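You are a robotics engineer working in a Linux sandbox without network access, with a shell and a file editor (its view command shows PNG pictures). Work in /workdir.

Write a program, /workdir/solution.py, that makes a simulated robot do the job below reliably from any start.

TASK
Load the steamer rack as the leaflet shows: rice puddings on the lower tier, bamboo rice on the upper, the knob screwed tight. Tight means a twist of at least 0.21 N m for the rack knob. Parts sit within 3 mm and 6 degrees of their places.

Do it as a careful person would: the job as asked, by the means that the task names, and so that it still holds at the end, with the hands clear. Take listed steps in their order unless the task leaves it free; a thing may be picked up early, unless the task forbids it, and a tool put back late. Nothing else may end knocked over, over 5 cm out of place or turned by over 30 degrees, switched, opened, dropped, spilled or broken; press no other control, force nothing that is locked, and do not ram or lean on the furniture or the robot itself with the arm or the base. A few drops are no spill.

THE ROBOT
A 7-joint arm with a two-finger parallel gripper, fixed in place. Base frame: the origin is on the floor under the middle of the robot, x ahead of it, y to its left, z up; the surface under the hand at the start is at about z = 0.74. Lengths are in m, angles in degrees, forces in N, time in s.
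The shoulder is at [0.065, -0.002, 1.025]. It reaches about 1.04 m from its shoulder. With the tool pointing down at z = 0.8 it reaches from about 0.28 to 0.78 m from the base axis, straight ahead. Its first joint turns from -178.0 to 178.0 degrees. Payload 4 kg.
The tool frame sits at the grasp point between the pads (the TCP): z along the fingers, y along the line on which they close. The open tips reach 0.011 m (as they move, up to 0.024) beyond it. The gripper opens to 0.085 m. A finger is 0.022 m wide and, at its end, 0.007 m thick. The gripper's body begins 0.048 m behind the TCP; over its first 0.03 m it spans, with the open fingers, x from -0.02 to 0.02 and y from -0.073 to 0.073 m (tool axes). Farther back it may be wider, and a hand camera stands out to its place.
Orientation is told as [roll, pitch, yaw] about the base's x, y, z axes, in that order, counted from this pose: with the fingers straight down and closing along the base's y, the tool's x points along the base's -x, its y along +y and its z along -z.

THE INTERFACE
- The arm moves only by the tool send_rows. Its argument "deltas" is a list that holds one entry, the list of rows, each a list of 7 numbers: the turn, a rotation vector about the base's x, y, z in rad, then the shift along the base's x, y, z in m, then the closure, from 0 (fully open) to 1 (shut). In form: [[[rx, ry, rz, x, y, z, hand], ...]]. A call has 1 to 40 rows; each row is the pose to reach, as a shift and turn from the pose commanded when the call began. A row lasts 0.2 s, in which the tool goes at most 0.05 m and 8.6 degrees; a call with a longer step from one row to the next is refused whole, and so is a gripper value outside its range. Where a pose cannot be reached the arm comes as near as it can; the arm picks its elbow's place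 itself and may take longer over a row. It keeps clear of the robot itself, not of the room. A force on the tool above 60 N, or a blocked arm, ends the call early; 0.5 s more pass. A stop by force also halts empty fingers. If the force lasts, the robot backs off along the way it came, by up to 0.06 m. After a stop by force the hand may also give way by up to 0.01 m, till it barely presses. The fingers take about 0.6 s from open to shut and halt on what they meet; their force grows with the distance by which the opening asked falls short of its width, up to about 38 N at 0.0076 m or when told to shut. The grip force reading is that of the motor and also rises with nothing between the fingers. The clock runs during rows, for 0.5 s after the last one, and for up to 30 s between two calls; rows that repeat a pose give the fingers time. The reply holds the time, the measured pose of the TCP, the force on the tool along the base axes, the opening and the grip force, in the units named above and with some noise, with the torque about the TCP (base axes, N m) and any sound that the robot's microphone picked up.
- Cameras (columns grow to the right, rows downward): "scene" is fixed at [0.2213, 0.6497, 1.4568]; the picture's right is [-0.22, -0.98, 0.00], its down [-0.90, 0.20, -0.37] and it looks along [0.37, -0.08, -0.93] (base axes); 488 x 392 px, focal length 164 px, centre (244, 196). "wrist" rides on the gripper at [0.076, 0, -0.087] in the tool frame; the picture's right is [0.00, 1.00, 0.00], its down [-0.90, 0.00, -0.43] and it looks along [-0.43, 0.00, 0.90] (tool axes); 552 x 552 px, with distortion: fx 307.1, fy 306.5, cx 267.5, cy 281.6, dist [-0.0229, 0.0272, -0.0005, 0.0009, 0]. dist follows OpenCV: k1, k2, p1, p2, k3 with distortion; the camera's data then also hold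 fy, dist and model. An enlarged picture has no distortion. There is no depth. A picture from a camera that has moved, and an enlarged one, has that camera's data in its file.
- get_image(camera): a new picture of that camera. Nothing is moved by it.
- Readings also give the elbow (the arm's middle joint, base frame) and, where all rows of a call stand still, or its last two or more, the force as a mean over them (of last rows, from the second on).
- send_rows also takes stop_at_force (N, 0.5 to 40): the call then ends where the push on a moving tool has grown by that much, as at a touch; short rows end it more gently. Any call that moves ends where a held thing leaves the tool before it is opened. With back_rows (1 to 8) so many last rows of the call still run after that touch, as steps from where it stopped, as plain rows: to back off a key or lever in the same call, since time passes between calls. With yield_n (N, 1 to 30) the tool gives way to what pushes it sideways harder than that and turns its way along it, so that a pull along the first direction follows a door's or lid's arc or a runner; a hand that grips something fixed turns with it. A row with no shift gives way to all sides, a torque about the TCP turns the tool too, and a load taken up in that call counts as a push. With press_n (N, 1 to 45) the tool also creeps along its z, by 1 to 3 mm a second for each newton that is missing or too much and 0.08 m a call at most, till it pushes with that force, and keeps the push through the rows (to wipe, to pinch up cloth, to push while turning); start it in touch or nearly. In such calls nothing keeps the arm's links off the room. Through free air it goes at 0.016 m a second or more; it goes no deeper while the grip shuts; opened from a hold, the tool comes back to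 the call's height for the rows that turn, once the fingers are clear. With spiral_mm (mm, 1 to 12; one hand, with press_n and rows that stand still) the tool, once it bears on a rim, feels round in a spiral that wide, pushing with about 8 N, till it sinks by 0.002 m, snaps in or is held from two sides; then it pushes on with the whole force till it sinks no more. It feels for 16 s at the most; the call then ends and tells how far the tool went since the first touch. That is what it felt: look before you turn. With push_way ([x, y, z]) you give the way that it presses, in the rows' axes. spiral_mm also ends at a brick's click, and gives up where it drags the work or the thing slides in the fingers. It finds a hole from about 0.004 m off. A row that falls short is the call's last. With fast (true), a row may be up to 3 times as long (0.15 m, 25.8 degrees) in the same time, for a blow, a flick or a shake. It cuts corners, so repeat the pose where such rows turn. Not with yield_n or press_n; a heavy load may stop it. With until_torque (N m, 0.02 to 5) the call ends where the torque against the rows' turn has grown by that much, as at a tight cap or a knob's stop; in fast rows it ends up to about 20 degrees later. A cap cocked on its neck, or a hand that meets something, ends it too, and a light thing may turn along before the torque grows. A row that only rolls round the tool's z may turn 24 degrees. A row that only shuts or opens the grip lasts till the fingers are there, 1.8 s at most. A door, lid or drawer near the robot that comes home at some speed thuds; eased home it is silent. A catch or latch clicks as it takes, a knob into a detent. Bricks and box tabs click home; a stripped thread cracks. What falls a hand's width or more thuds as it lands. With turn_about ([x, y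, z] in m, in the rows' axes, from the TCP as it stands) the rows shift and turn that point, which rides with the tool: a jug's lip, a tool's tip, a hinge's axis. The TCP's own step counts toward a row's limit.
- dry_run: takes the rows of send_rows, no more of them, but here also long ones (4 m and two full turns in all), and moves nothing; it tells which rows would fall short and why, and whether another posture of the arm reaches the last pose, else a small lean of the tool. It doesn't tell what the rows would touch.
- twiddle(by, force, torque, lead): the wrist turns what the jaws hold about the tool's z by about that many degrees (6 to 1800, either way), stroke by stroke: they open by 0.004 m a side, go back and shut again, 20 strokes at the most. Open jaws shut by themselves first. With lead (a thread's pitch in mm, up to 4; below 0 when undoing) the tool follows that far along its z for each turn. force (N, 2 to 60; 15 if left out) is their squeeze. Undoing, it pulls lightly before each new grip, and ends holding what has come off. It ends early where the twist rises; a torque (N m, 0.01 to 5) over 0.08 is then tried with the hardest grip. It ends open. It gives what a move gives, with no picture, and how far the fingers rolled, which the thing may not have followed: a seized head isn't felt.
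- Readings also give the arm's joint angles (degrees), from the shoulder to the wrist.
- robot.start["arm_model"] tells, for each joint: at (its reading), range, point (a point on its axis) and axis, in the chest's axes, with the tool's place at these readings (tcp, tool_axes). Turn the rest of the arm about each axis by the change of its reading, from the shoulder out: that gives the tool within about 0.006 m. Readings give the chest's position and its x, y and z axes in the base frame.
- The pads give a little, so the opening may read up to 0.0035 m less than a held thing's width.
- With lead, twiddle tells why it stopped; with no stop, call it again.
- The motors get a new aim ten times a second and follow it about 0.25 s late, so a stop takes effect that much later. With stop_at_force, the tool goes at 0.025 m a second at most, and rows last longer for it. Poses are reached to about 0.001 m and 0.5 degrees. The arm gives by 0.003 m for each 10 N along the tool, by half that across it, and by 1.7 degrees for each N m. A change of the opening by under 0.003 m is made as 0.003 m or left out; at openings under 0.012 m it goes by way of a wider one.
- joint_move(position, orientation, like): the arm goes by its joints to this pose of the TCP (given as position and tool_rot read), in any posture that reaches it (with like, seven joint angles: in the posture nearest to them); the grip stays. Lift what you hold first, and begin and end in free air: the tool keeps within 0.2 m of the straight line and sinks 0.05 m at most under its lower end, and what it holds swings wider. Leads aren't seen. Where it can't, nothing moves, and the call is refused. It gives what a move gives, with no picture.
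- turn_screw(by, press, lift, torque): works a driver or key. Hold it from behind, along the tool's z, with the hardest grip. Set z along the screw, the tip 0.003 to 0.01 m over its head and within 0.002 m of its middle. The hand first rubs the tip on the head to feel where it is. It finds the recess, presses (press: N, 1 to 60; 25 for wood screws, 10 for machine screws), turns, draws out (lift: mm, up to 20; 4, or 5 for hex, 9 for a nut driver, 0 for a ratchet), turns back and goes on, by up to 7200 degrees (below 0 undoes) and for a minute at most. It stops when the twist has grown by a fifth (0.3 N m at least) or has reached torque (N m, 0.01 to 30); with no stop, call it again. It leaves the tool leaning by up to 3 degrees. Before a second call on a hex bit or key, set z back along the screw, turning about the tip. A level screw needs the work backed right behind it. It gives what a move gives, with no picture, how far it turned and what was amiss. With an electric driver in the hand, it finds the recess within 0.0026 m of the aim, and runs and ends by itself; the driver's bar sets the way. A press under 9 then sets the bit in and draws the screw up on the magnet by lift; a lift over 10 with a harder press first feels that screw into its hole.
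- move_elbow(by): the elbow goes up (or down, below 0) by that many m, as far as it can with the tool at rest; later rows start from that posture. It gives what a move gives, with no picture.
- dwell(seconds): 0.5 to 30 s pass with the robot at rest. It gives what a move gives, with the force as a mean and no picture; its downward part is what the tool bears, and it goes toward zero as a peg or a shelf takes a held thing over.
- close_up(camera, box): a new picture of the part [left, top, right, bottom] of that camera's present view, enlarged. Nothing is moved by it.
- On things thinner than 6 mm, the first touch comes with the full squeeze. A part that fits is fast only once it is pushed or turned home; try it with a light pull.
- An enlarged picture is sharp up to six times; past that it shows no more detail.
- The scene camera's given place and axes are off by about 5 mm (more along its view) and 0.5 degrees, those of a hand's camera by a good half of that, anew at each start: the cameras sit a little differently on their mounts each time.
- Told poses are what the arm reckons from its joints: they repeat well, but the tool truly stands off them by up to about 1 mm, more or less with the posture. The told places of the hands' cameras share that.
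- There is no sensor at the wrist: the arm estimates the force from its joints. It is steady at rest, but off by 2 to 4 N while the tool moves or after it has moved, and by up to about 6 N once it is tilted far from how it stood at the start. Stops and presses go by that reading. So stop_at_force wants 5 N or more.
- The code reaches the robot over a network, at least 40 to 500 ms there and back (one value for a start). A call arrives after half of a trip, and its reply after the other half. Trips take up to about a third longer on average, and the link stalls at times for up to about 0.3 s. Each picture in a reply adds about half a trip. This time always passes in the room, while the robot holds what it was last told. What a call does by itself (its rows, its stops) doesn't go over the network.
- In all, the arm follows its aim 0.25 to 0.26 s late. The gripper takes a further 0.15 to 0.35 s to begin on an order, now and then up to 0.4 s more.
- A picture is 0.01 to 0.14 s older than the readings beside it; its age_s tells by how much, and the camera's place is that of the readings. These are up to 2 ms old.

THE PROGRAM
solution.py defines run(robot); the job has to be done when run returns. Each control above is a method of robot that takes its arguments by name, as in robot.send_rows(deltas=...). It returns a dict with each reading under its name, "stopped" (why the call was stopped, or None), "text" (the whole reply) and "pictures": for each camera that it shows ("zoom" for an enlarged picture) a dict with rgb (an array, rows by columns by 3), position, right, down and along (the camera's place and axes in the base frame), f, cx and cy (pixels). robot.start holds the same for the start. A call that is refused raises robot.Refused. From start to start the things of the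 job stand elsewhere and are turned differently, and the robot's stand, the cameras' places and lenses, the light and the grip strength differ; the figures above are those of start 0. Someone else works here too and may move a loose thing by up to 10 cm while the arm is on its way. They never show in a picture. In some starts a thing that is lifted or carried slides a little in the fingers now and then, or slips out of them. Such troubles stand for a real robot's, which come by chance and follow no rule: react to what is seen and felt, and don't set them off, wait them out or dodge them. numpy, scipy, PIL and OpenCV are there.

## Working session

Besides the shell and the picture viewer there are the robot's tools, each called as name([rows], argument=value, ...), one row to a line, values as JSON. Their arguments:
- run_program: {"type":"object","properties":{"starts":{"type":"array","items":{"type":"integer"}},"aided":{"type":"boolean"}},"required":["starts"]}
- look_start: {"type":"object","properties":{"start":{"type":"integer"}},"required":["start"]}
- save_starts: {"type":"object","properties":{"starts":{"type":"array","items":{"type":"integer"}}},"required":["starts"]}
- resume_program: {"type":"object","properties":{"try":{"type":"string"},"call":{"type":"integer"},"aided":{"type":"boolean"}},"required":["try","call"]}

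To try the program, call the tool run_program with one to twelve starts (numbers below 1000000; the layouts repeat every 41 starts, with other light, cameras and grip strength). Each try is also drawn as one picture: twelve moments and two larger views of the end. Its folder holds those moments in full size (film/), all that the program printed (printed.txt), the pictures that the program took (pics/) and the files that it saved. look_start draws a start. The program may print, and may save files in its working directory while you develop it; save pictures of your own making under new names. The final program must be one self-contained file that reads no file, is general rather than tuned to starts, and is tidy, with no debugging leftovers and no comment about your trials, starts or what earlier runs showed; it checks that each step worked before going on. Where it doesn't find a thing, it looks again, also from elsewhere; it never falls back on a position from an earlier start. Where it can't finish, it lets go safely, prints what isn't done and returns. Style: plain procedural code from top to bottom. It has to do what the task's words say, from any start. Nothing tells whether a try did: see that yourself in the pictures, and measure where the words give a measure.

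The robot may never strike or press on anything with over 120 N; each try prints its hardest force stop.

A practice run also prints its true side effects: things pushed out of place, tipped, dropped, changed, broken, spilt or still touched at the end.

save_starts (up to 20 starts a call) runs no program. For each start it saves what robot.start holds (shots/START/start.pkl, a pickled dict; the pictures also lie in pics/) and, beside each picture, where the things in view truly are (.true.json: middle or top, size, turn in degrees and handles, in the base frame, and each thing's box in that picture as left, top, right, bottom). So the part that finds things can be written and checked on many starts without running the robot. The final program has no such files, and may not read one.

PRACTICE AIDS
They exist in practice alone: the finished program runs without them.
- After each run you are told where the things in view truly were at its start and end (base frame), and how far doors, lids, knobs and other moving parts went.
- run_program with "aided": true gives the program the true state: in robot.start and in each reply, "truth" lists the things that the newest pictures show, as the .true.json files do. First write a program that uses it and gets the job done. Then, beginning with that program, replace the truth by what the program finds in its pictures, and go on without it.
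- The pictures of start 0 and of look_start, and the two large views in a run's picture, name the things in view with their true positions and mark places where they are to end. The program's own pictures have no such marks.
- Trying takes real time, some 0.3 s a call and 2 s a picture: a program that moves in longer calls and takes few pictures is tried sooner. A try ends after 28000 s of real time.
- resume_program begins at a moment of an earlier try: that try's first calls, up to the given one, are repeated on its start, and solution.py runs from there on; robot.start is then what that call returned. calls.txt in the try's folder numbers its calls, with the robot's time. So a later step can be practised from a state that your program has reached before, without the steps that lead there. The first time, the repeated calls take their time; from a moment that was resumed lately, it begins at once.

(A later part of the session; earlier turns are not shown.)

run_program(starts=[205,207,210,211,215,217,218,219,222,226,234,241])

```text
start 205: the program ran to its end; ended at 1191 s after 487 calls; force stops 0; side effects: none; picture: runs/025_start205/film.png
truly, at the start (base frame, m): steamer pan middle [0.422, 0.376, 0.843], turned -45.0 degrees; steamer tier middle [0.169, 0.387, 0.754], turned -39.0 degrees; rice pudding cup middle [0.393, 0.113, 0.765], turned -44.0 degrees; rice pudding cup middle [0.512, -0.001, 0.765], turned -44.0 degrees; rice pudding cup middle [0.507, 0.112, 0.765], turned -44.0 degrees; rice pudding cup middle [0.561, 0.168, 0.765], turned -44.0 degrees; rice pudding cup middle [0.555, 0.281, 0.765], turned -44.0 degrees; brass spacer middle [0.322, 0.174, 0.76], turned 49.0 degrees; steamer tier middle [0.265, 0.682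, 0.754], turned 147.0 degrees; bamboo rice tube middle [0.453, 0.056, 0.77], turned -44.0 degrees; bamboo rice tube middle [0.447, 0.169, 0.77], turned -44.0 degrees; bamboo rice tube middle [0.566, 0.055, 0.77], turned -44.0 degrees; bamboo rice tube middle [0.501, 0.225, 0.77], turned -44.0 degrees; bamboo rice tube middle [0.62, 0.112, 0.77], turned -44.0 degrees; brass spacer middle [0.357, 0.503, 0.76], turned 163.0 degrees; drip hood middle [0.01, 0.538, 0.757], turned -47.0 degrees
truly, at the end (base frame, m): steamer pan middle [0.422, 0.376, 0.843], turned -45.0 degrees; steamer tier middle [0.422, 0.375, 0.85], turned -44.0 degrees; rice pudding cup middle [0.371, 0.401, 0.792], turned -19.0 degrees; steamer tier middle [0.421, 0.377, 0.782], turned 100.0 degrees; bamboo rice tube middle [0.369, 0.4, 0.865], turned -15.0 degrees; drip hood middle [0.422, 0.376, 0.913], turned -97.0 degrees; rack knob middle [0.422, 0.376, 0.942], turned -123.0 degrees; pudding tray middle [0.534, 0.14, 0.746], turned -44.0 degrees
The rack is loaded and its knob is tight.

start 207: the program ran to its end; ended at 1152 s after 497 calls; force stops 0; side effects: none; picture: runs/025_start207/film.png
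truly, at the start (base frame, m): steamer pan middle [0.396, 0.41, 0.843], turned -43.0 degrees; steamer tier middle [0.191, 0.386, 0.754], turned -45.0 degrees; rice pudding cup middle [0.391, 0.13, 0.765], turned -48.0 degrees; rice pudding cup middle [0.501, 0.009, 0.765], turned -48.0 degrees; rice pudding cup middle [0.503, 0.122, 0.765], turned -48.0 degrees; rice pudding cup middle [0.561, 0.174, 0.765], turned -48.0 degrees; rice pudding cup middle [0.564, 0.287, 0.765], turned -48.0 degrees; brass spacer middle [0.258, 0.272, 0.76], turned -19.0 degrees; steamer tier middle [0.249, 0.652, 0.754], turned 132.0 degrees; bamboo rice tube middle [0.446, 0.07, 0.77], turned -48.0 degrees; bamboo rice tube middle [0.448, 0.183, 0.77], turned -48.0 degrees; bamboo rice tube middle [0.559, 0.061, 0.77], turned -48.0 degrees; bamboo rice tube middle [0.506, 0.235, 0.77], turned -48.0 degrees; bamboo rice tube middle [0.616, 0.114, 0.77], turned -48.0 degrees; brass spacer middle [0.078, 0.34, 0.76], turned -142.0 degrees; drip hood middle [0.039, 0.556, 0.757], turned -55.0 degrees
truly, at the end (base frame, m): steamer pan middle [0.397, 0.41, 0.843], turned -43.0 degrees; steamer tier middle [0.398, 0.41, 0.85], turned -39.0 degrees; steamer tier middle [0.396, 0.411, 0.782], turned 106.0 degrees; drip hood middle [0.397, 0.41, 0.913], turned -96.0 degrees; rack knob middle [0.397, 0.41, 0.942], turned -158.0 degrees
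The rack is loaded and its knob is tight.

start 210: the program ran to its end; ended at 1169 s after 496 calls; force stops 0; side effects: none; picture: runs/025_start210/film.png
truly, at the start (base frame, m): steamer pan middle [0.595, 0.128, 0.843], turned -91.0 degrees; steamer tier middle [0.443, 0.3, 0.754], turned -91.0 degrees; rice pudding cup middle [0.41, -0.054, 0.765], turned -89.0 degrees; rice pudding cup middle [0.412, -0.218, 0.765], turned -89.0 degrees; rice pudding cup middle [0.489, -0.135, 0.765], turned -89.0 degrees; rice pudding cup middle [0.567, -0.134, 0.765], turned -89.0 degrees; rice pudding cup middle [0.644, -0.051, 0.765], turned -89.0 degrees; brass spacer middle [0.447, 0.128, 0.76], turned 28.0 degrees; steamer tier middle [0.818, 0.423, 0.754], turned -76.0 degrees; bamboo rice tube middle [0.411, -0.136, 0.77], turned -89.0 degrees; bamboo rice tube middle [0.488, -0.053, 0.77], turned -89.0 degrees; bamboo rice tube middle [0.49, -0.217, 0.77], turned -89.0 degrees; bamboo rice tube middle [0.566, -0.052, 0.77], turned -89.0 degrees; bamboo rice tube middle [0.568, -0.216, 0.77], turned -89.0 degrees; brass spacer middle [0.371, 0.144, 0.76], turned 103.0 degrees; drip hood middle [0.443, 0.511, 0.757], turned -85.0 degrees
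truly, at the end (base frame, m): steamer pan middle [0.594, 0.127, 0.843], turned -91.0 degrees; steamer tier middle [0.594, 0.126, 0.85], turned -87.0 degrees; rice pudding cup middle [0.587, 0.071, 0.792], turned -83.0 degrees; rice pudding cup middle [0.538, 0.117, 0.792], turned -76.0 degrees; steamer tier middle [0.594, 0.126, 0.782], turned -79.0 degrees; bamboo rice tube middle [0.579, 0.072, 0.865], turned -60.0 degrees; bamboo rice tube middle [0.537, 0.124, 0.865], turned -67.0 degrees; drip hood middle [0.595, 0.127, 0.913], turned -131.0 degrees; rack knob middle [0.594, 0.127, 0.942], turned -109.0 degrees; pudding tray middle [0.528, -0.134, 0.746], turned -89.0 degrees
The rack is loaded and its knob is tight.

start 211: the program ran to its end; ended at 1174 s after 490 calls; force stops 0; side effects: none; picture: runs/025_start211/film.png
truly, at the start (base frame, m): steamer pan middle [0.403, 0.437, 0.843], turned -46.0 degrees; steamer tier middle [0.191, 0.476, 0.754], turned -44.0 degrees; rice pudding cup middle [0.403, 0.2, 0.765], turned -46.0 degrees; rice pudding cup middle [0.517, 0.082, 0.765], turned -46.0 degrees; rice pudding cup middle [0.516, 0.195, 0.765], turned -46.0 degrees; rice pudding cup middle [0.572, 0.249, 0.765], turned -46.0 degrees; rice pudding cup middle [0.571, 0.362, 0.765], turned -46.0 degrees; brass spacer middle [0.144, 0.354, 0.76], turned 1.0 degrees; steamer tier middle [0.31, 0.702, 0.754], turned -119.0 degrees; bamboo rice tube middle [0.46, 0.141, 0.77], turned -46.0 degrees; bamboo rice tube middle [0.459, 0.254, 0.77], turned -46.0 degrees; bamboo rice tube middle [0.573, 0.136, 0.77], turned -46.0 degrees; bamboo rice tube middle [0.515, 0.308, 0.77], turned -46.0 degrees; bamboo rice tube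 middle [0.629, 0.19, 0.77], turned -46.0 degrees; brass spacer middle [0.296, 0.322, 0.76], turned 36.0 degrees; drip hood middle [0.033, 0.61, 0.757], turned -36.0 degrees
truly, at the end (base frame, m): steamer pan middle [0.404, 0.437, 0.843], turned -47.0 degrees; steamer tier middle [0.404, 0.436, 0.782], turned -38.0 degrees; rice pudding cup middle [0.369, 0.392, 0.792], turned -34.0 degrees; steamer tier middle [0.404, 0.436, 0.85], turned -110.0 degrees; drip hood middle [0.404, 0.437, 0.913], turned -67.0 degrees; rack knob middle [0.404, 0.437, 0.942], turned 99.0 degrees
The rack is loaded and its knob is tight.

start 215: the program ran to its end; ended at 1162 s after 495 calls; force stops 0; side effects: none; picture: runs/025_start215/film.png
truly, at the start (base frame, m): steamer pan middle [0.535, 0.443, 0.843], turned -45.0 degrees; steamer tier middle [0.33, 0.464, 0.754], turned -46.0 degrees; rice pudding cup middle [0.54, 0.217, 0.765], turned -50.0 degrees; rice pudding cup middle [0.645, 0.091, 0.765], turned -50.0 degrees; rice pudding cup middle [0.652, 0.204, 0.765], turned -50.0 degrees; rice pudding cup middle [0.712, 0.255, 0.765], turned -50.0 degrees; rice pudding cup middle [0.719, 0.368, 0.765], turned -50.0 degrees; brass spacer middle [0.381, 0.348, 0.76], turned 179.0 degrees; steamer tier middle [0.448, 0.694, 0.754], turned -141.0 degrees; bamboo rice tube middle [0.593, 0.154, 0.77], turned -50.0 degrees; bamboo rice tube middle [0.6, 0.267, 0.77], turned -50.0 degrees; bamboo rice tube middle [0.705, 0.142, 0.77], turned -50.0 degrees; bamboo rice tube middle [0.659, 0.317, 0.77], turned -50.0 degrees; bamboo rice tube middle [0.765, 0.192, 0.77], turned -50.0 degrees; brass spacer middle [0.621, 0.596, 0.76], turned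 -132.0 degrees; drip hood middle [0.171, 0.597, 0.757], turned 35.0 degrees
truly, at the end (base frame, m): steamer pan middle [0.535, 0.443, 0.843], turned -45.0 degrees; steamer tier middle [0.536, 0.442, 0.782], turned -49.0 degrees; rice pudding cup middle [0.487, 0.472, 0.792], turned -26.0 degrees; steamer tier middle [0.535, 0.443, 0.85], turned 168.0 degrees; bamboo rice tube middle [0.486, 0.471, 0.865], turned -14.0 degrees; drip hood middle [0.536, 0.443, 0.913], turned -1.0 degrees; rack knob middle [0.535, 0.443, 0.942], turned 131.0 degrees
The rack is loaded and its knob is tight.

start 217: the program ran to its end; ended at 1298 s after 542 calls; force stops 0; side effects: none; picture: runs/025_start217/film.png
truly, at the start (base frame, m): steamer pan middle [0.465, 0.514, 0.843], turned -45.0 degrees; steamer tier middle [0.262, 0.528, 0.754], turned -45.0 degrees; rice pudding cup middle [0.465, 0.249, 0.765], turned -42.0 degrees; rice pudding cup middle [0.587, 0.139, 0.765], turned -42.0 degrees; rice pudding cup middle [0.578, 0.252, 0.765], turned -42.0 degrees; rice pudding cup middle [0.63, 0.31, 0.765], turned -42.0 degrees; rice pudding cup middle [0.621, 0.423, 0.765], turned -42.0 degrees; brass spacer middle [0.388, 0.409, 0.76], turned -31.0 degrees; steamer tier middle [0.435, 0.808, 0.754], turned 2.0 degrees; bamboo rice tube middle [0.526, 0.194, 0.77], turned -42.0 degrees; bamboo rice tube middle [0.517, 0.307, 0.77], turned -42.0 degrees; bamboo rice tube middle [0.639, 0.197, 0.77], turned -42.0 degrees; bamboo rice tube middle [0.569, 0.365, 0.77], turned -42.0 degrees; bamboo rice tube middle [0.691, 0.255, 0.77], turned -42.0 degrees; brass spacer middle [0.417, 0.352, 0.76], turned -122.0 degrees; drip hood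 middle [0.137, 0.721, 0.757], turned -36.0 degrees
truly, at the end (base frame, m): drip hood middle [0.466, 0.514, 0.913], turned -67.0 degrees; rack knob middle [0.465, 0.514, 0.942], turned -114.0 degrees
tier: the tier is not where it was
tube: the tube slipped out of the fingers
The rack is loaded and its knob is tight.

start 218: the program ran to its end; ended at 1490 s after 535 calls; force stops 0; side effects: none; picture: runs/025_start218/film.png
truly, at the start (base frame, m): steamer pan middle [0.692, 0.035, 0.843], turned -90.0 degrees; steamer tier middle [0.535, 0.198, 0.754], turned -93.0 degrees; rice pudding cup middle [0.521, -0.138, 0.765], turned -90.0 degrees; rice pudding cup middle [0.521, -0.302, 0.765], turned -90.0 degrees; rice pudding cup middle [0.599, -0.22, 0.765], turned -90.0 degrees; rice pudding cup middle [0.677, -0.22, 0.765], turned -90.0 degrees; rice pudding cup middle [0.755, -0.138, 0.765], turned -90.0 degrees; brass spacer middle [0.49, -0.049, 0.76], turned -78.0 degrees; steamer tier middle [0.766, 0.279, 0.754], turned 86.0 degrees; bamboo rice tube middle [0.521, -0.22, 0.77], turned -90.0 degrees; bamboo rice tube middle [0.599, -0.138, 0.77], turned -90.0 degrees; bamboo rice tube middle [0.599, -0.302, 0.77], turned -90.0 degrees; bamboo rice tube middle [0.677, -0.138, 0.77], turned -90.0 degrees; bamboo rice tube middle [0.677, -0.302, 0.77], turned -90.0 degrees; brass spacer middle [0.498, -0.002, 0.76], turned -107.0 degrees; drip hood middle [0.556, 0.413, 0.757], turned -96.0 degrees
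truly, at the end (base frame, m): steamer pan middle [0.692, 0.034, 0.843], turned -90.0 degrees; steamer tier middle [0.692, 0.034, 0.85], turned -83.0 degrees; rice pudding cup middle [0.742, 0.007, 0.792], turned -6.0 degrees; rice pudding cup middle [0.682, -0.021, 0.792], turned -89.0 degrees; rice pudding cup middle [0.636, 0.027, 0.792], turned -84.0 degrees; steamer tier middle [0.692, 0.035, 0.782], turned 62.0 degrees; bamboo rice tube middle [0.741, 0.007, 0.865], turned 164.0 degrees; bamboo rice tube middle [0.68, -0.022, 0.865], turned -34.0 degrees; bamboo rice tube middle [0.635, 0.028, 0.865], turned -55.0 degrees; drip hood middle [0.692, 0.034, 0.913], turned -132.0 degrees; rack knob middle [0.692, 0.034, 0.942], turned -56.0 degrees
cup: the cup is not where it was
The rack is loaded and its knob is tight.

start 219: the program ran to its end; ended at 1168 s after 502 calls; force stops 0; side effects: none; picture: runs/025_start219/film.png
truly, at the start (base frame, m): steamer pan middle [0.542, 0.437, 0.843], turned -49.0 degrees; steamer tier middle [0.316, 0.475, 0.754], turned -47.0 degrees; rice pudding cup middle [0.555, 0.19, 0.765], turned -42.0 degrees; rice pudding cup middle [0.677, 0.08, 0.765], turned -42.0 degrees; rice pudding cup middle [0.668, 0.193, 0.765], turned -42.0 degrees; rice pudding cup middle [0.72, 0.251, 0.765], turned -42.0 degrees; rice pudding cup middle [0.711, 0.364, 0.765], turned -42.0 degrees; brass spacer middle [0.404, 0.307, 0.76], turned 130.0 degrees; steamer tier middle [0.439, 0.772, 0.754], turned -78.0 degrees; bamboo rice tube middle [0.616, 0.135, 0.77], turned -42.0 degrees; bamboo rice tube middle [0.607, 0.248, 0.77], turned -42.0 degrees; bamboo rice tube middle [0.729, 0.138, 0.77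], turned -42.0 degrees; bamboo rice tube middle [0.659, 0.306, 0.77], turned -42.0 degrees; bamboo rice tube middle [0.781, 0.196, 0.77], turned -42.0 degrees; brass spacer middle [0.484, 0.136, 0.76], turned -82.0 degrees; drip hood middle [0.159, 0.616, 0.757], turned 130.0 degrees
truly, at the end (base frame, m): steamer pan middle [0.542, 0.437, 0.843], turned -49.0 degrees; steamer tier middle [0.542, 0.436, 0.782], turned -47.0 degrees; rice pudding cup middle [0.491, 0.465, 0.792], turned -16.0 degrees; steamer tier middle [0.541, 0.436, 0.85], turned -125.0 degrees; bamboo rice tube middle [0.494, 0.469, 0.865], turned -22.0 degrees; drip hood middle [0.542, 0.437, 0.913], turned 92.0 degrees; rack knob middle [0.542, 0.437, 0.942], turned -72.0 degrees
cup: the cup is not where it was
The rack is loaded and its knob is tight.

start 222: the program ran to its end; ended at 1206 s after 520 calls; force stops 0; side effects: none; picture: runs/025_start222/film.png
truly, at the start (base frame, m): steamer pan middle [0.574, 0.109, 0.843], turned -84.0 degrees; steamer tier middle [0.467, 0.298, 0.754], turned -89.0 degrees; rice pudding cup middle [0.432, -0.066, 0.765], turned -90.0 degrees; rice pudding cup middle [0.433, -0.23, 0.765], turned -90.0 degrees; rice pudding cup middle [0.511, -0.148, 0.765], turned -90.0 degrees; rice pudding cup middle [0.589, -0.148, 0.765], turned -90.0 degrees; rice pudding cup middle [0.666, -0.065, 0.765], turned -90.0 degrees; brass spacer middle [0.392, 0.073, 0.76], turned 82.0 degrees; steamer tier middle [0.667, 0.459, 0.754], turned -80.0 degrees; bamboo rice tube middle [0.433, -0.148, 0.77], turned -90.0 degrees; bamboo rice tube middle [0.51, -0.066, 0.77], turned -90.0 degrees; bamboo rice tube middle [0.511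, -0.23, 0.77], turned -90.0 degrees; bamboo rice tube middle [0.588, -0.066, 0.77], turned -90.0 degrees; bamboo rice tube middle [0.589, -0.23, 0.77], turned -90.0 degrees; brass spacer middle [0.412, 0.176, 0.76], turned -100.0 degrees; drip hood middle [0.457, 0.491, 0.757], turned -94.0 degrees
truly, at the end (base frame, m): steamer pan middle [0.574, 0.109, 0.843], turned -84.0 degrees; steamer tier middle [0.574, 0.107, 0.85], turned -88.0 degrees; rice pudding cup middle [0.548, 0.159, 0.792], turned -63.0 degrees; steamer tier middle [0.575, 0.108, 0.782], turned -81.0 degrees; bamboo rice tube middle [0.553, 0.161, 0.865], turned -50.0 degrees; drip hood middle [0.574, 0.109, 0.913], turned -140.0 degrees; rack knob middle [0.574, 0.109, 0.942], turned -51.0 degrees
cup: the cup slipped out of the fingers
The rack is loaded and its knob is tight.

start 226: the program ran to its end; ended at 1211 s after 493 calls; force stops 0; side effects: none; picture: runs/025_start226/film.png
truly, at the start (base frame, m): steamer pan middle [0.418, 0.606, 0.843], turned -46.0 degrees; steamer tier middle [0.18, 0.588, 0.754], turned -42.0 degrees; rice pudding cup middle [0.396, 0.33, 0.765], turned -45.0 degrees; rice pudding cup middle [0.513, 0.215, 0.765], turned -45.0 degrees; rice pudding cup middle [0.509, 0.328, 0.765], turned -45.0 degrees; rice pudding cup middle [0.564, 0.384, 0.765], turned -45.0 degrees; rice pudding cup middle [0.56, 0.497, 0.765], turned -45.0 degrees; brass spacer middle [0.326, 0.383, 0.76], turned -169.0 degrees; steamer tier middle [0.245, 0.851, 0.754], turned 32.0 degrees; bamboo rice tube middle [0.454, 0.273, 0.77], turned -45.0 degrees; bamboo rice tube middle [0.451, 0.386, 0.77], turned -45.0 degrees; bamboo rice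 tube middle [0.568, 0.271, 0.77], turned -45.0 degrees; bamboo rice tube middle [0.505, 0.441, 0.77], turned -45.0 degrees; bamboo rice tube middle [0.622, 0.326, 0.77], turned -45.0 degrees; brass spacer middle [0.367, 0.742, 0.76], turned -179.0 degrees; drip hood middle [0.043, 0.735, 0.757], turned -42.0 degrees
truly, at the end (base frame, m): steamer pan middle [0.398, 0.574, 0.843], turned -46.0 degrees; steamer tier middle [0.399, 0.573, 0.782], turned -31.0 degrees; rice pudding cup middle [0.342, 0.587, 0.792], turned -15.0 degrees; steamer tier middle [0.398, 0.574, 0.85], turned 40.0 degrees; bamboo rice tube middle [0.341, 0.586, 0.865], turned -3.0 degrees; drip hood middle [0.398, 0.574, 0.913], turned -77.0 degrees; rack knob middle [0.398, 0.574, 0.942], turned 157.0 degrees
The rack is loaded and its knob is tight.

start 234: the program ran to its end; ended at 1167 s after 494 calls; force stops 0; side effects: none; picture: runs/025_start234/film.png
truly, at the start (base frame, m): steamer pan middle [0.554, 0.451, 0.843], turned -50.0 degrees; steamer tier middle [0.332, 0.457, 0.754], turned -45.0 degrees; rice pudding cup middle [0.53, 0.181, 0.765], turned -47.0 degrees; rice pudding cup middle [0.641, 0.06, 0.765], turned -47.0 degrees; rice pudding cup middle [0.643, 0.173, 0.765], turned -47.0 degrees; rice pudding cup middle [0.7, 0.226, 0.765], turned -47.0 degrees; rice pudding cup middle [0.702, 0.34, 0.765], turned -47.0 degrees; brass spacer middle [0.446, 0.326, 0.76], turned -151.0 degrees; steamer tier middle [0.428, 0.696, 0.754], turned 18.0 degrees; bamboo rice tube middle [0.585, 0.121, 0.77], turned -47.0 degrees; bamboo rice tube middle [0.587, 0.234, 0.77], turned -47.0 degrees; bamboo rice tube middle [0.698, 0.113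, 0.77], turned -47.0 degrees; bamboo rice tube middle [0.644, 0.287, 0.77], turned -47.0 degrees; bamboo rice tube middle [0.756, 0.166, 0.77], turned -47.0 degrees; brass spacer middle [0.4, 0.27, 0.76], turned 58.0 degrees; drip hood middle [0.16, 0.591, 0.757], turned -108.0 degrees
truly, at the end (base frame, m): steamer pan middle [0.554, 0.452, 0.843], turned -50.0 degrees; steamer tier middle [0.555, 0.45, 0.782], turned -48.0 degrees; rice pudding cup middle [0.505, 0.48, 0.792], turned -24.0 degrees; steamer tier middle [0.555, 0.452, 0.85], turned 24.0 degrees; bamboo rice tube middle [0.504, 0.48, 0.865], turned -6.0 degrees; drip hood middle [0.555, 0.452, 0.913], turned -146.0 degrees; rack knob middle [0.554, 0.452, 0.942], turned 0.0 degrees
The rack is loaded and its knob is tight.

start 241: the program ran to its end; ended at 1086 s after 478 calls; force stops 0; side effects: none; picture: runs/025_start241/film.png
truly, at the start (base frame, m): steamer pan middle [0.369, 0.478, 0.843], turned -44.0 degrees; steamer tier middle [0.137, 0.475, 0.754], turned -44.0 degrees; rice pudding cup middle [0.36, 0.236, 0.765], turned -45.0 degrees; rice pudding cup middle [0.476, 0.12, 0.765], turned -45.0 degrees; rice pudding cup middle [0.473, 0.233, 0.765], turned -45.0 degrees; rice pudding cup middle [0.528, 0.288, 0.765], turned -45.0 degrees; rice pudding cup middle [0.525, 0.401, 0.765], turned -45.0 degrees; brass spacer middle [0.337, 0.15, 0.76], turned 81.0 degrees; steamer tier middle [0.247, 0.813, 0.754], turned 25.0 degrees; bamboo rice tube middle [0.418, 0.178, 0.77], turned -45.0 degrees; bamboo rice tube middle [0.415, 0.291, 0.77], turned -45.0 degrees; bamboo rice tube middle [0.531, 0.175, 0.77], turned -45.0 degrees; bamboo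 rice tube middle [0.47, 0.346, 0.77], turned -45.0 degrees; bamboo rice tube middle [0.586, 0.23, 0.77], turned -45.0 degrees; brass spacer middle [0.245, 0.256, 0.76], turned -13.0 degrees; drip hood middle [-0.002, 0.651, 0.757], turned -55.0 degrees
truly, at the end (base frame, m): steamer pan middle [0.369, 0.478, 0.843], turned -44.0 degrees; steamer tier middle [0.371, 0.478, 0.85], turned -33.0 degrees; rice pudding cup middle [0.337, 0.431, 0.792], turned -34.0 degrees; steamer tier middle [0.37, 0.477, 0.782], turned -34.0 degrees; bamboo rice tube middle [0.339, 0.431, 0.865], turned -15.0 degrees; drip hood middle [0.37, 0.479, 0.913], turned -105.0 degrees; rack knob middle [0.369, 0.478, 0.942], turned 33.0 degrees; pudding tray middle [0.501, 0.26, 0.746], turned -45.0 degrees
The rack is loaded and its knob is tight.
```

```bash
cd /workdir; md5sum solution.py main.py; wc -l solution.py; ls runs | tail -15; ls runs/025_start217 runs/025_start217/film; for d in runs/025_*; do echo "== $d"; cat $d/printed.txt | tail -8; done
```

```text
2e48210a6d696f163cb29c76f006ad6c  solution.py
2e48210a6d696f163cb29c76f006ad6c  main.py
1015 solution.py
024_start161
024_start162
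024_start163
025_start205
025_start207
025_start210
025_start211
025_start215
025_start217
025_start218
025_start219
025_start222
025_start226
025_start234
025_start241
runs/025_start217:
calls.txt
film
film.png
pics
printed.txt
solution.py

runs/025_start217/film:
00_0s.png
01_46s.png
02_98s.png
03_146s.png
04_208s.png
05_302s.png
06_470s.png
07_646s.png
08_796s.png
09_930s.png
10_1152s.png
11_1298s.png
== runs/025_start205
The rack is loaded and its knob is tight.
== runs/025_start207
The rack is loaded and its knob is tight.
== runs/025_start210
The rack is loaded and its knob is tight.
== runs/025_start211
The rack is loaded and its knob is tight.
== runs/025_start215
The rack is loaded and its knob is tight.
== runs/025_start217
tier: the tier is not where it was
tube: the tube slipped out of the fingers
The rack is loaded and its knob is tight.
== runs/025_start218
cup: the cup is not where it was
The rack is loaded and its knob is tight.
== runs/025_start219
cup: the cup is not where it was
The rack is loaded and its knob is tight.
== runs/025_start222
cup: the cup slipped out of the fingers
The rack is loaded and its knob is tight.
== runs/025_start226
The rack is loaded and its knob is tight.
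== runs/025_start234
The rack is loaded and its knob is tight.
== runs/025_start241
The rack is loaded and its knob is tight.
```

```bash
cd /workdir; sed -n 1,400p solution.py
```

```text
"""Load the steamer rack as its leaflet shows.

Onto the pan's post go: a tier, five rice puddings, a spacer, a tier, five bamboo rice tubes,
a spacer, the drip hood and the knob. Parts are found by matching their round edges in the
wrist camera's pictures. Lengths are in m and angles in degrees unless said otherwise.

The tool's attitude is told by two angles: its heading, the direction in which the camera
stands out, and its lean toward that side. The fingers always close along a level line.
"""
from functools import lru_cache
from types import SimpleNamespace

import cv2
import numpy as np
from scipy.optimize import least_squares
from scipy.spatial.transform import Rotation

MM = 0.001
UP = np.array([0.0, 0.0, 1.0])

# ---------------------------------------------------------------- the parts

PLATE = 2.5 * MM            # a tier's face above its foot
SEAT_RADIUS = 57 * MM       # from a tier's hub to its five seats
COLLAR = 28 * MM            # the lower tier rests on the pan's collar
POST_TOP = 206 * MM
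TRAY_FLOOR = 3.3 * MM
FOOD = ("cup", "tube")      # a rice pudding's cup, a tube of bamboo rice
SKIRT = {"hood": 8 * MM}    # how far a part hangs below what carries it

# Edges are level circles (x, y, radius, height above the part's foot), in mm. One that a wall may
# hide also has the least and the greatest outward slope of the lines of sight along which it shows.
TIER_EDGES = [(0, 0, 11, 28), (0, 0, 5.5, 28), (0, 0, 84, 2.5)] + [
    (r * np.cos(np.radians(a + 72 * k)), r * np.sin(np.radians(a + 72 * k)), size, z)
    for k in range(5)
    for r, a, size, z in [(57, 0, 23.1, 9.3)] + [(r, a, 2.8, 2.5) for r, a in (
        (22, 0), (45, 0), (57, 0), (69, 0), (57, 12.09), (57, -12.09),
        (26, 36), (40, 36), (55, 36), (73, 28.65), (73, 43.35))]]
EDGES = {
    "pan": [(0, 0, 91, 20), (0, 0, 88, 20), (0, 0, 12, 28), (0, 0, 83.2, 2.5, -np.inf, 0.25)],
    "tier": TIER_EDGES,
    "hood": [(0, 0, 87.8, 2.3), (0, 0, 11, 34), (0, 0, 5.5, 34)],
    "spacer": [(0, 0, 11, 40), (0, 0, 7.6, 40), (0, 0, 11, 0, 0, np.inf)],
    "cup": [(0, 0, 24.4, 41.7), (0, 0, 21.85, 41.7)],
    "tube": [(0, 0, 20.4, 51.7), (0, 0, 16.35, 51.7)],
    "knob": [(0, 0, 12, 24), (0, 0, 14.9, 20)],
}
# Further edges, which are made out only from close by: the cup's foot and band, its pudding and date.
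FINE_EDGES = {"cup": [(0, 0, 20.1, 0.5, 0.25, np.inf), (0, 0, 23.7, 32.6, 0.25, np.inf),
                      (0, 0, 23.8, 36.7, 0.25, np.inf), (0, 0, 21.5, 36.4, -np.inf, 0),
                      (0, 0, 8.75, 35.7, -0.7, np.inf)]}
COUNT = {"tier": 2, "pan": 1, "hood": 1, "cup": 5, "tube": 5, "spacer": 2, "knob": 1}
RADIUS = {"pan": 91 * MM, "tier": 84 * MM, "hood": 88 * MM, "spacer": 11 * MM, "knob": 15.5 * MM,
          "cup": 24.4 * MM, "tube": 20.4 * MM}
HEIGHT = {"pan": 20 * MM, "tier": 28 * MM, "hood": 34 * MM, "spacer": 40 * MM, "knob": 24 * MM,
          "cup": 41.7 * MM, "tube": 51.7 * MM}
# The room that a part takes, as columns (radius, top) in mm.
OUTLINE = {"pan": [(91, 20), (5, 206)], "tier": [(84, 10), (11, 28)], "hood": [(88, 10), (11, 34)],
           "spacer": [(11, 40)], "knob": [(15.5, 24)], "cup": [(24.4, 42)], "tube": [(20.4, 52)]}
# Where a part is taken: its width there, the height above its foot of the point that lies
# between the pads, and how far the fingertips reach beyond that point.
GRIP = {"tier": (22 * MM, 21 * MM, 10 * MM), "hood": (22 * MM, 29 * MM, 10 * MM),
        "spacer": (22 * MM, 33 * MM, 10 * MM), "knob": (31 * MM, 14 * MM, 10 * MM),
        "cup": (48.8 * MM, 41.7 * MM, 17 * MM), "tube": (40.8 * MM, 41.7 * MM, 12 * MM),
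        "pan": (10 * MM, 60 * MM, 10 * MM)}
TWIST = 0.32                # N m; the knob is tight from 0.21 on

# ---------------------------------------------------------------- the robot

TOOL_DOWN = np.diag([-1.0, 1.0, -1.0])
SHOULDER = np.array([0.06, 0.0, 1.025])
UPPER_ARM, FOREARM, WRIST_TO_TCP = 0.4208, 0.3143, 0.3095
REACH = 0.727               # from the shoulder to the wrist, with the elbow still bent
FAR = 0.665                 # farther out than this, the upright hand does not get above the post
FULL_GAP = 85 * MM
OPENING = 14 * MM           # the fingers go down to a part this much wider than it
HOVER = 30 * MM             # a pudding or a tube comes in from the side this high over its seat
POST_LEAN = 39              # with this lean the post passes by the hand
TRAVEL = 0.28               # height of the TCP above the table at which all clears the post
# The hand behind the fingers, as boxes (x from, x to, half width, z from, z to) in mm.
HAND_BOXES = [(-20, 20, 68, -78, -25), (-62, -37, 16, -119, -82), (60, 92, 20, -95, -79),
              (60, 103, 20, -115, -95), (40, 95, 46, -165, -135)]
HAND_BARRELS = [(38, -140, -78), (46, -220, -140)]

S = SimpleNamespace()       # what is known of the robot and the table just now


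class Trouble(Exception):
    """A step did not go as it should."""


class Part:
    """A part's kind, the middle of its foot, its axes, and how well a picture bore them out."""

    def __init__(self, kind, at, axes, score=0.0):
        self.kind, self.at, self.axes, self.score = kind, np.array(at), axes, float(score)


# ---------------------------------------------------------------- geometry

def wrap(angle, period=360):
    return (angle + period / 2) % period - period / 2


def level(angle):
    """The level unit vector of a direction."""
    return np.array([np.cos(np.radians(angle)), np.sin(np.radians(angle)), 0.0])


def direction(vector):
    return np.degrees(np.arctan2(vector[1], vector[0]))


def azimuth(point):
    return direction(point - SHOULDER)


def apart(a, b):
    """The distance of two points as seen from above."""
    return np.hypot(a[0] - b[0], a[1] - b[1])


def spin(angle):
    return Rotation.from_euler("z", angle, degrees=True).as_matrix()


def tilt_of(axes):
    return np.degrees(np.arccos(min(1.0, axes[2, 2])))


def tool_axes(heading, lean):
    return Rotation.from_euler("yz", [-lean, heading - 180], degrees=True).as_matrix() @ TOOL_DOWN


def fingertips(gap):
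    """How far the fingertips reach beyond the TCP at an opening."""
    return np.sqrt(0.057 ** 2 - (gap / 2 - 0.005) ** 2) - 0.033


# ---------------------------------------------------------------- moving

def note(reply):
    """Take over the readings of a reply."""
    S.at = np.array(reply["position"])
    S.axes = Rotation.from_euler("xyz", reply["tool_rot"], degrees=True).as_matrix() @ TOOL_DOWN
    roughly = azimuth(S.at) + reply["joint angles"][6]
    S.heading = roughly + wrap(direction(S.axes[:, 1]) + 90 - roughly)
    S.lean = np.degrees(np.arcsin(-S.axes[2, 0]))
    S.gap = reply["finger_gap"]
    S.force = np.array(reply["force"])
    return reply


def within_reach(point, axes):
    """The point, drawn toward the robot as far as the arm's length asks for."""
    wrist = point - WRIST_TO_TCP * axes[:, 2] - SHOULDER
    excess = np.hypot(wrist[0], wrist[1]) - np.sqrt(REACH ** 2 - wrist[2] ** 2)
    return point - max(excess, 0.0) * level(direction(wrist))


def move(goal, heading, lean, step=0.045, guard=None):
    """Ease the TCP to a pose, in an arc round the base. Tells whether it went all the way."""
    first = np.array([apart(S.at, SHOULDER), azimuth(S.at), S.at[2], S.heading, S.lean])
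    last = np.array([apart(goal, SHOULDER), azimuth(goal), goal[2], heading, lean])
    change = last - first
    way = np.linalg.norm([change[0], np.radians(change[1]) * max(first[0], last[0]), change[2]])
    way += WRIST_TO_TCP * np.radians(abs(change[4]) + abs(change[3] * np.sin(np.radians(lean)))) / 2
    turn = np.hypot(change[3], change[4])
    legs = int(max(way / step / 25, turn / 180)) + 1
    count = int(1.5 * max(way / step, turn / 7.5) / legs) + 2
    for leg in range(legs):
        rows = []
        for t in np.arange(1, count + 1) / count:
            out, round_, z, row_heading, row_lean = first + (leg + t * t * (3 - 2 * t)) / legs * change
            axes = tool_axes(row_heading, row_lean)
            point = within_reach(SHOULDER * [1, 1, 0] + out * level(round_) + z * UP, axes)
            rows.append([*Rotation.from_matrix(axes @ S.axes.T).as_rotvec(), *(point - S.at), S.closure])
        stops = {"stop_at_force": guard} if guard else {}
        reply = note(S.robot.send_rows(deltas=[np.array(rows).tolist()], **stops))
        if S.held and S.gap < GRIP[S.held.kind][0] - 9 * MM:
            lost, S.held = S.held, None
            raise Trouble(f"the {lost.kind} slipped out of the fingers")
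        if reply["stopped"] or np.linalg.norm(S.at - point) > 5 * MM or np.abs(S.axes - axes).max() > 0.05:
            return False
    return True


def go(goal, heading, lean):
    """A move through free air, which nothing should stop."""
    for _ in range(2):
        if move(goal, heading, lean):
            return
    raise Trouble("the arm was stopped on its way")


def rise(z):
    """Go straight up to a height, unless the TCP is about there or above it."""
    if S.at[2] < z - 8 * MM:
        go(np.array([*S.at[:2], z]), S.heading, S.lean)


def travel(goal, heading, lean):
    """Go up, across above the post, and down to a pose."""
    rise(S.table + TRAVEL)
    height = max(goal[2], S.table + TRAVEL)
    ends = [(S.at, S.heading - azimuth(S.at), S.lean), (goal, heading - azimuth(goal), lean)]
    # The wrist cannot bend far enough to lean the hand away from the robot: it passes there upright.
    upright = not S.held and (ends[0][1] * ends[1][1] < 0 or min(abs(ends[0][1]), abs(ends[1][1])) < 60)
    for point, turn, tilt in ends:
        if tilt > 20 and (upright or apart(point, SHOULDER) > 0.72 and apart(S.at, goal) > 0.15):
            corner = SHOULDER + min(apart(point, SHOULDER), 0.64) * level(azimuth(point))
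            go(np.array([*corner[:2], max(point[2], height)]), azimuth(point) + turn, 0 if upright else tilt)
    go(np.array([*goal[:2], height]), heading, lean)
    if goal[2] < height:
        go(goal, heading, lean)


def settle(goal, heading, lean):
    """Go to a pose nearby and take out what the arm leaves over."""
    for _ in range(3):
        go(goal, heading, lean)
        if np.linalg.norm(S.at - goal) < 0.8 * MM:
            break
    if np.linalg.norm(S.at - goal) > 2 * MM:
        raise Trouble("a pose is out of reach")


def set_gap(gap):
    S.closure = float(np.clip(1 - gap / FULL_GAP, 0, 1))
    note(S.robot.send_rows(deltas=[[[0, 0, 0, 0, 0, 0, S.closure]] * 2]))


# ---------------------------------------------------------------- pictures

def take_picture(box):
    """An enlarged wrist picture, with the camera's corrected pose and what may block its view."""
    raw = S.robot.close_up(camera="wrist", box=[int(v) for v in box])["pictures"]["zoom"]
    told = Rotation.from_matrix(np.array([raw["right"], raw["down"], raw["along"]]).T).as_matrix()
    return SimpleNamespace(
        rgb=np.asarray(raw["rgb"], np.float32), f=raw["f"], centre=np.array([raw["cx"], raw["cy"]]) - 0.5,
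        at=raw["position"] + told @ S.camera_shift, axes=told @ S.camera_turn,
        scene=S.rack + ([in_hand()] if S.held else []), tcp=S.at, tool=S.axes, gap=S.gap)


def look(point, half):
    """A picture of what lies within `half` of a point."""
    seen = S.mount_axes.T @ (S.axes.T @ (point - S.at) - S.mount)
    depth = max(seen[2], 0.02)
    size = min(S.frame) / 2
    reach = np.clip(S.focal * half * np.linalg.norm(seen) / depth ** 2, size / 6, size)
    middle = np.clip(S.principal + S.focal * seen[:2] / depth, reach, S.frame - reach)
    return take_picture([*(middle - reach), *(middle + reach)])


def viewpoint(point, height, back, heading, lean):
    """Where the TCP is when the camera stands `height` above a point and `back` from it."""
    return point + height * UP + back * level(heading) - tool_axes(heading, lean) @ S.mount


def project(pic, points):
    """The pixels and the depths of points."""
    seen = (points - pic.at) @ pic.axes
    depth = np.maximum(seen[..., 2], 1e-3)
    return pic.centre + pic.f * seen[..., :2] / depth[..., None], depth


def in_view(pic, pixels):
    return ((pixels > 3) & (pixels < np.array(pic.rgb.shape[1::-1]) - 4)).all(-1)


def sample(image, pixels):
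    return cv2.remap(image, pixels.astype(np.float32), None, cv2.INTER_LINEAR, borderMode=cv2.BORDER_REPLICATE)


def edge_field(rgb, valid):
    """At each pixel, the edge's normal as a vector of twice its angle: long only at a sharp edge."""
    def tensor(blur):
        image = cv2.GaussianBlur(np.sqrt(rgb + 4), (0, 0), blur)
        gx, gy = cv2.Sobel(image, -1, 1, 0), cv2.Sobel(image, -1, 0, 1)
        return (gx * gx + gy * gy).sum(2), np.dstack([(gx * gx - gy * gy).sum(2), 2 * (gx * gy).sum(2)])

    energy, field = tensor(0.8)
    sharp = np.clip(energy - 1.3 * tensor(2.5)[0], 0, None)
    floor = 4 * np.percentile(energy[valid], 30) + 0.3 if valid.any() else 1
    return (field * (valid * sharp / (sharp + floor) / (energy + 1e-6))[..., None]).astype(np.float32)


def hidden(pic, points, parts):
    """Which of the points lie behind the fingers or one of these parts."""
    rays = points - pic.at
    behind = np.zeros(len(points), bool)
    eye, toward = (pic.at - pic.tcp) @ pic.tool, rays @ pic.tool
    for face in (11 * MM, -11 * MM):
        share = (face - eye[0]) / toward[:, 0]
        _, y, z = (eye + share[:, None] * toward).T
        back, out = fingertips(pic.gap) - z, np.abs(y) - pic.gap / 2
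        behind |= (share > 0) & (share < 1) & (back > 0) & (out > 0) & (out < 9 * MM + 0.7 * back)
    for part in parts:
        to_axis = (part.at - pic.at)[:2]
        nearest = rays[:, :2] @ to_axis / (rays[:, :2] ** 2).sum(1)
        for radius, top in OUTLINE[part.kind]:
            enter, leave = ((part.at[2] + z - pic.at[2]) / rays[:, 2] for z in (top * MM, 0))
            share = np.clip(nearest, enter, np.minimum(leave, 1))
            behind |= (enter < 1) & (np.linalg.norm(share[:, None] * rays[:, :2] - to_axis, axis=1) < radius * MM)
    return behind


@lru_cache
def edge_points(kind, fine=True):
    """Points on a part's edges, their outward normals, and the slopes between which they show."""
    points, normals, slopes = [], [], []
    for x, y, radius, z, *shows in EDGES[kind] + (FINE_EDGES.get(kind, []) if fine else []):
        count = 8 if radius == 2.8 else int(24 + radius * 1.5)
        normals += [level(a) for a in np.arange(count) * 360 / count]
        points += [(np.array([x, y, z]) + radius * normal) * MM for normal in normals[-count:]]
        slopes += [shows or (-np.inf, np.inf)] * count
    return np.array(points), np.array(normals), np.array(slopes)


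def shown(pic, part):
    """Which of a part's edge points a picture can show."""
    points, normals, slopes = edge_points(part.kind)
    placed = part.at + points @ part.axes.T
    outward = ((pic.at - placed) * (normals @ part.axes.T)).sum(1) / (pic.at - placed)[:, 2]
    others = [other for other in pic.scene if other.kind != part.kind or np.linalg.norm(other.at - part.at) > 0.035]
    return ((outward > slopes[:, 0]) & (outward < slopes[:, 1])
            & in_view(pic, project(pic, placed)[0]) & ~hidden(pic, placed, others))


def search(pic, guess, half, cell, yaws, count, spacing):
    """The best fits of a part shifted by up to `half` from a guess and turned by one of the yaws."""
    close = half < 0.05
    points, normals, _ = edge_points(guess.kind, close)
    inner, rim = int(half / cell), int(RADIUS[guess.kind] / cell) + 4
    steps = np.arange(-inner - rim, inner + rim + 1) * cell
    grid = guess.at + np.dstack(np.meshgrid(steps, steps)) @ guess.axes[:, :2].T
    fields = {}
    for z in np.unique(points[:, 2]):
        pixels, _ = project(pic, grid + z * guess.axes[:, 2])
        fields[z] = edge_field(sample(pic.rgb, pixels), in_view(pic, pixels))
    best, turned = np.float32(-1), 0
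    for yaw in yaws:
        cells = np.round((points @ spin(yaw).T)[:, :2] / cell).astype(int) + rim
        twice = 2 * np.arctan2(normals[:, 1], normals[:, 0]) + 2 * np.radians(yaw)
        used = shown(pic, Part(guess.kind, guess.at, guess.axes @ spin(yaw))) if close else np.ones(len(points), bool)
        score = 0
        for z, field in fields.items():
            on = used & (points[:, 2] == z)
            stencil = np.zeros((2 * rim + 1, 2 * rim + 1, 2), np.float32)
            np.add.at(stencil, (cells[on, 1], cells[on, 0]), np.c_[np.cos(twice[on]), np.sin(twice[on])])
            score = score + cv2.matchTemplate(field, stencil, cv2.TM_CCORR) / max(used.sum(), 0.2 * len(used))
        best, turned = np.maximum(best, score), np.where(score > best, yaw, turned)
    found = []
    for _ in range(count):
        row, column = np.unravel_index(best.argmax(), best.shape)
        found.append(Part(guess.kind, grid[row + rim, column + rim],
                          guess.axes @ spin(turned[row, column]), best[row, column]))
        cv2.circle(best, (int(column), int(row)), int(spacing / cell), -1, -1)
    return found


def refine(pic, part, rise_slack, tilt_slack):
    """Fit a part's pose to the picture's edges; height and tilt may give by about their slack."""
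    points, normals, _ = edge_points(part.kind)
    tangents = np.cross(UP, normals)
    image = cv2.GaussianBlur(np.sqrt(pic.rgb + 4), (0, 0), 0.8)
    yaw_slack = 3 if part.kind == "tier" else 1e-3
    prior = 1 / np.array([0.01, 0.01, rise_slack, *np.radians([tilt_slack, tilt_slack, yaw_slack])]) ** 2
    pivot = points[:, 2].mean() * UP
    total = np.zeros(6)
    for window in np.array([2.0, 1.5, 1.0, 0.7, 0.6, 0.6, 0]) * MM:
        axes = Rotation.from_rotvec(total[3:]).as_matrix() @ part.axes
        centre = part.at + part.axes @ pivot + total[:3]
        arms = (points - pivot) @ axes.T
        pixels, depth = project(pic, centre + arms)
        along = project(pic, centre + arms + 1e-5 * tangents @ axes.T)[0] - pixels
        across = along[:, ::-1] * [1, -1] / (np.linalg.norm(along, axis=1)[:, None] + 1e-12)
        seen = shown(pic, Part(part.kind, centre - axes @ pivot, axes))
        if not window or seen.sum() < 12:
            break
        span = np.maximum(window * pic.f / depth, 1.5)
        offsets = span[:, None] * np.linspace(-1, 1, 25)
        probes = pixels[:, None] + offsets[..., None] * across[:, None]
        strength = np.linalg.norm(sample(image, probes + 0.7 * across[:, None])
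                                  - sample(image, probes - 0.7 * across[:, None]), axis=2)
        peak = (strength * np.exp(-0.7 * np.linspace(-1, 1, 25) ** 2)).argmax(1)
        near_peak = np.clip(strength - 0.7 * strength[np.arange(len(peak)), peak][:, None], 0, None)
        near_peak *= np.abs(offsets - offsets[np.arange(len(peak)), peak][:, None]) < 2
        miss = (near_peak * offsets).sum(1) / (near_peak.sum(1) + 1e-9) * depth / pic.f
        contrast = strength.max(1) ** 2
        trust = seen * (peak > 0) * (peak < 24) * contrast / (contrast + 0.3 ** 2)
        slope = -((pixels - pic.centre) * across).sum(1) / pic.f
        push = np.c_[across, slope] @ pic.axes.T
        jacobian = np.c_[push, np.cross(arms, push)]
        change = np.zeros(6)
        for _ in range(4):
            weight = trust / (1 + ((miss - jacobian @ change) / (0.35 * window)) ** 2)
            weight *= 12 / (trust.sum() + 1) / (0.1 * MM) ** 2
            change = np.linalg.solve((jacobian.T * weight) @ jacobian + np.diag(prior),
                                     (jacobian.T * weight) @ miss - prior * total)
```

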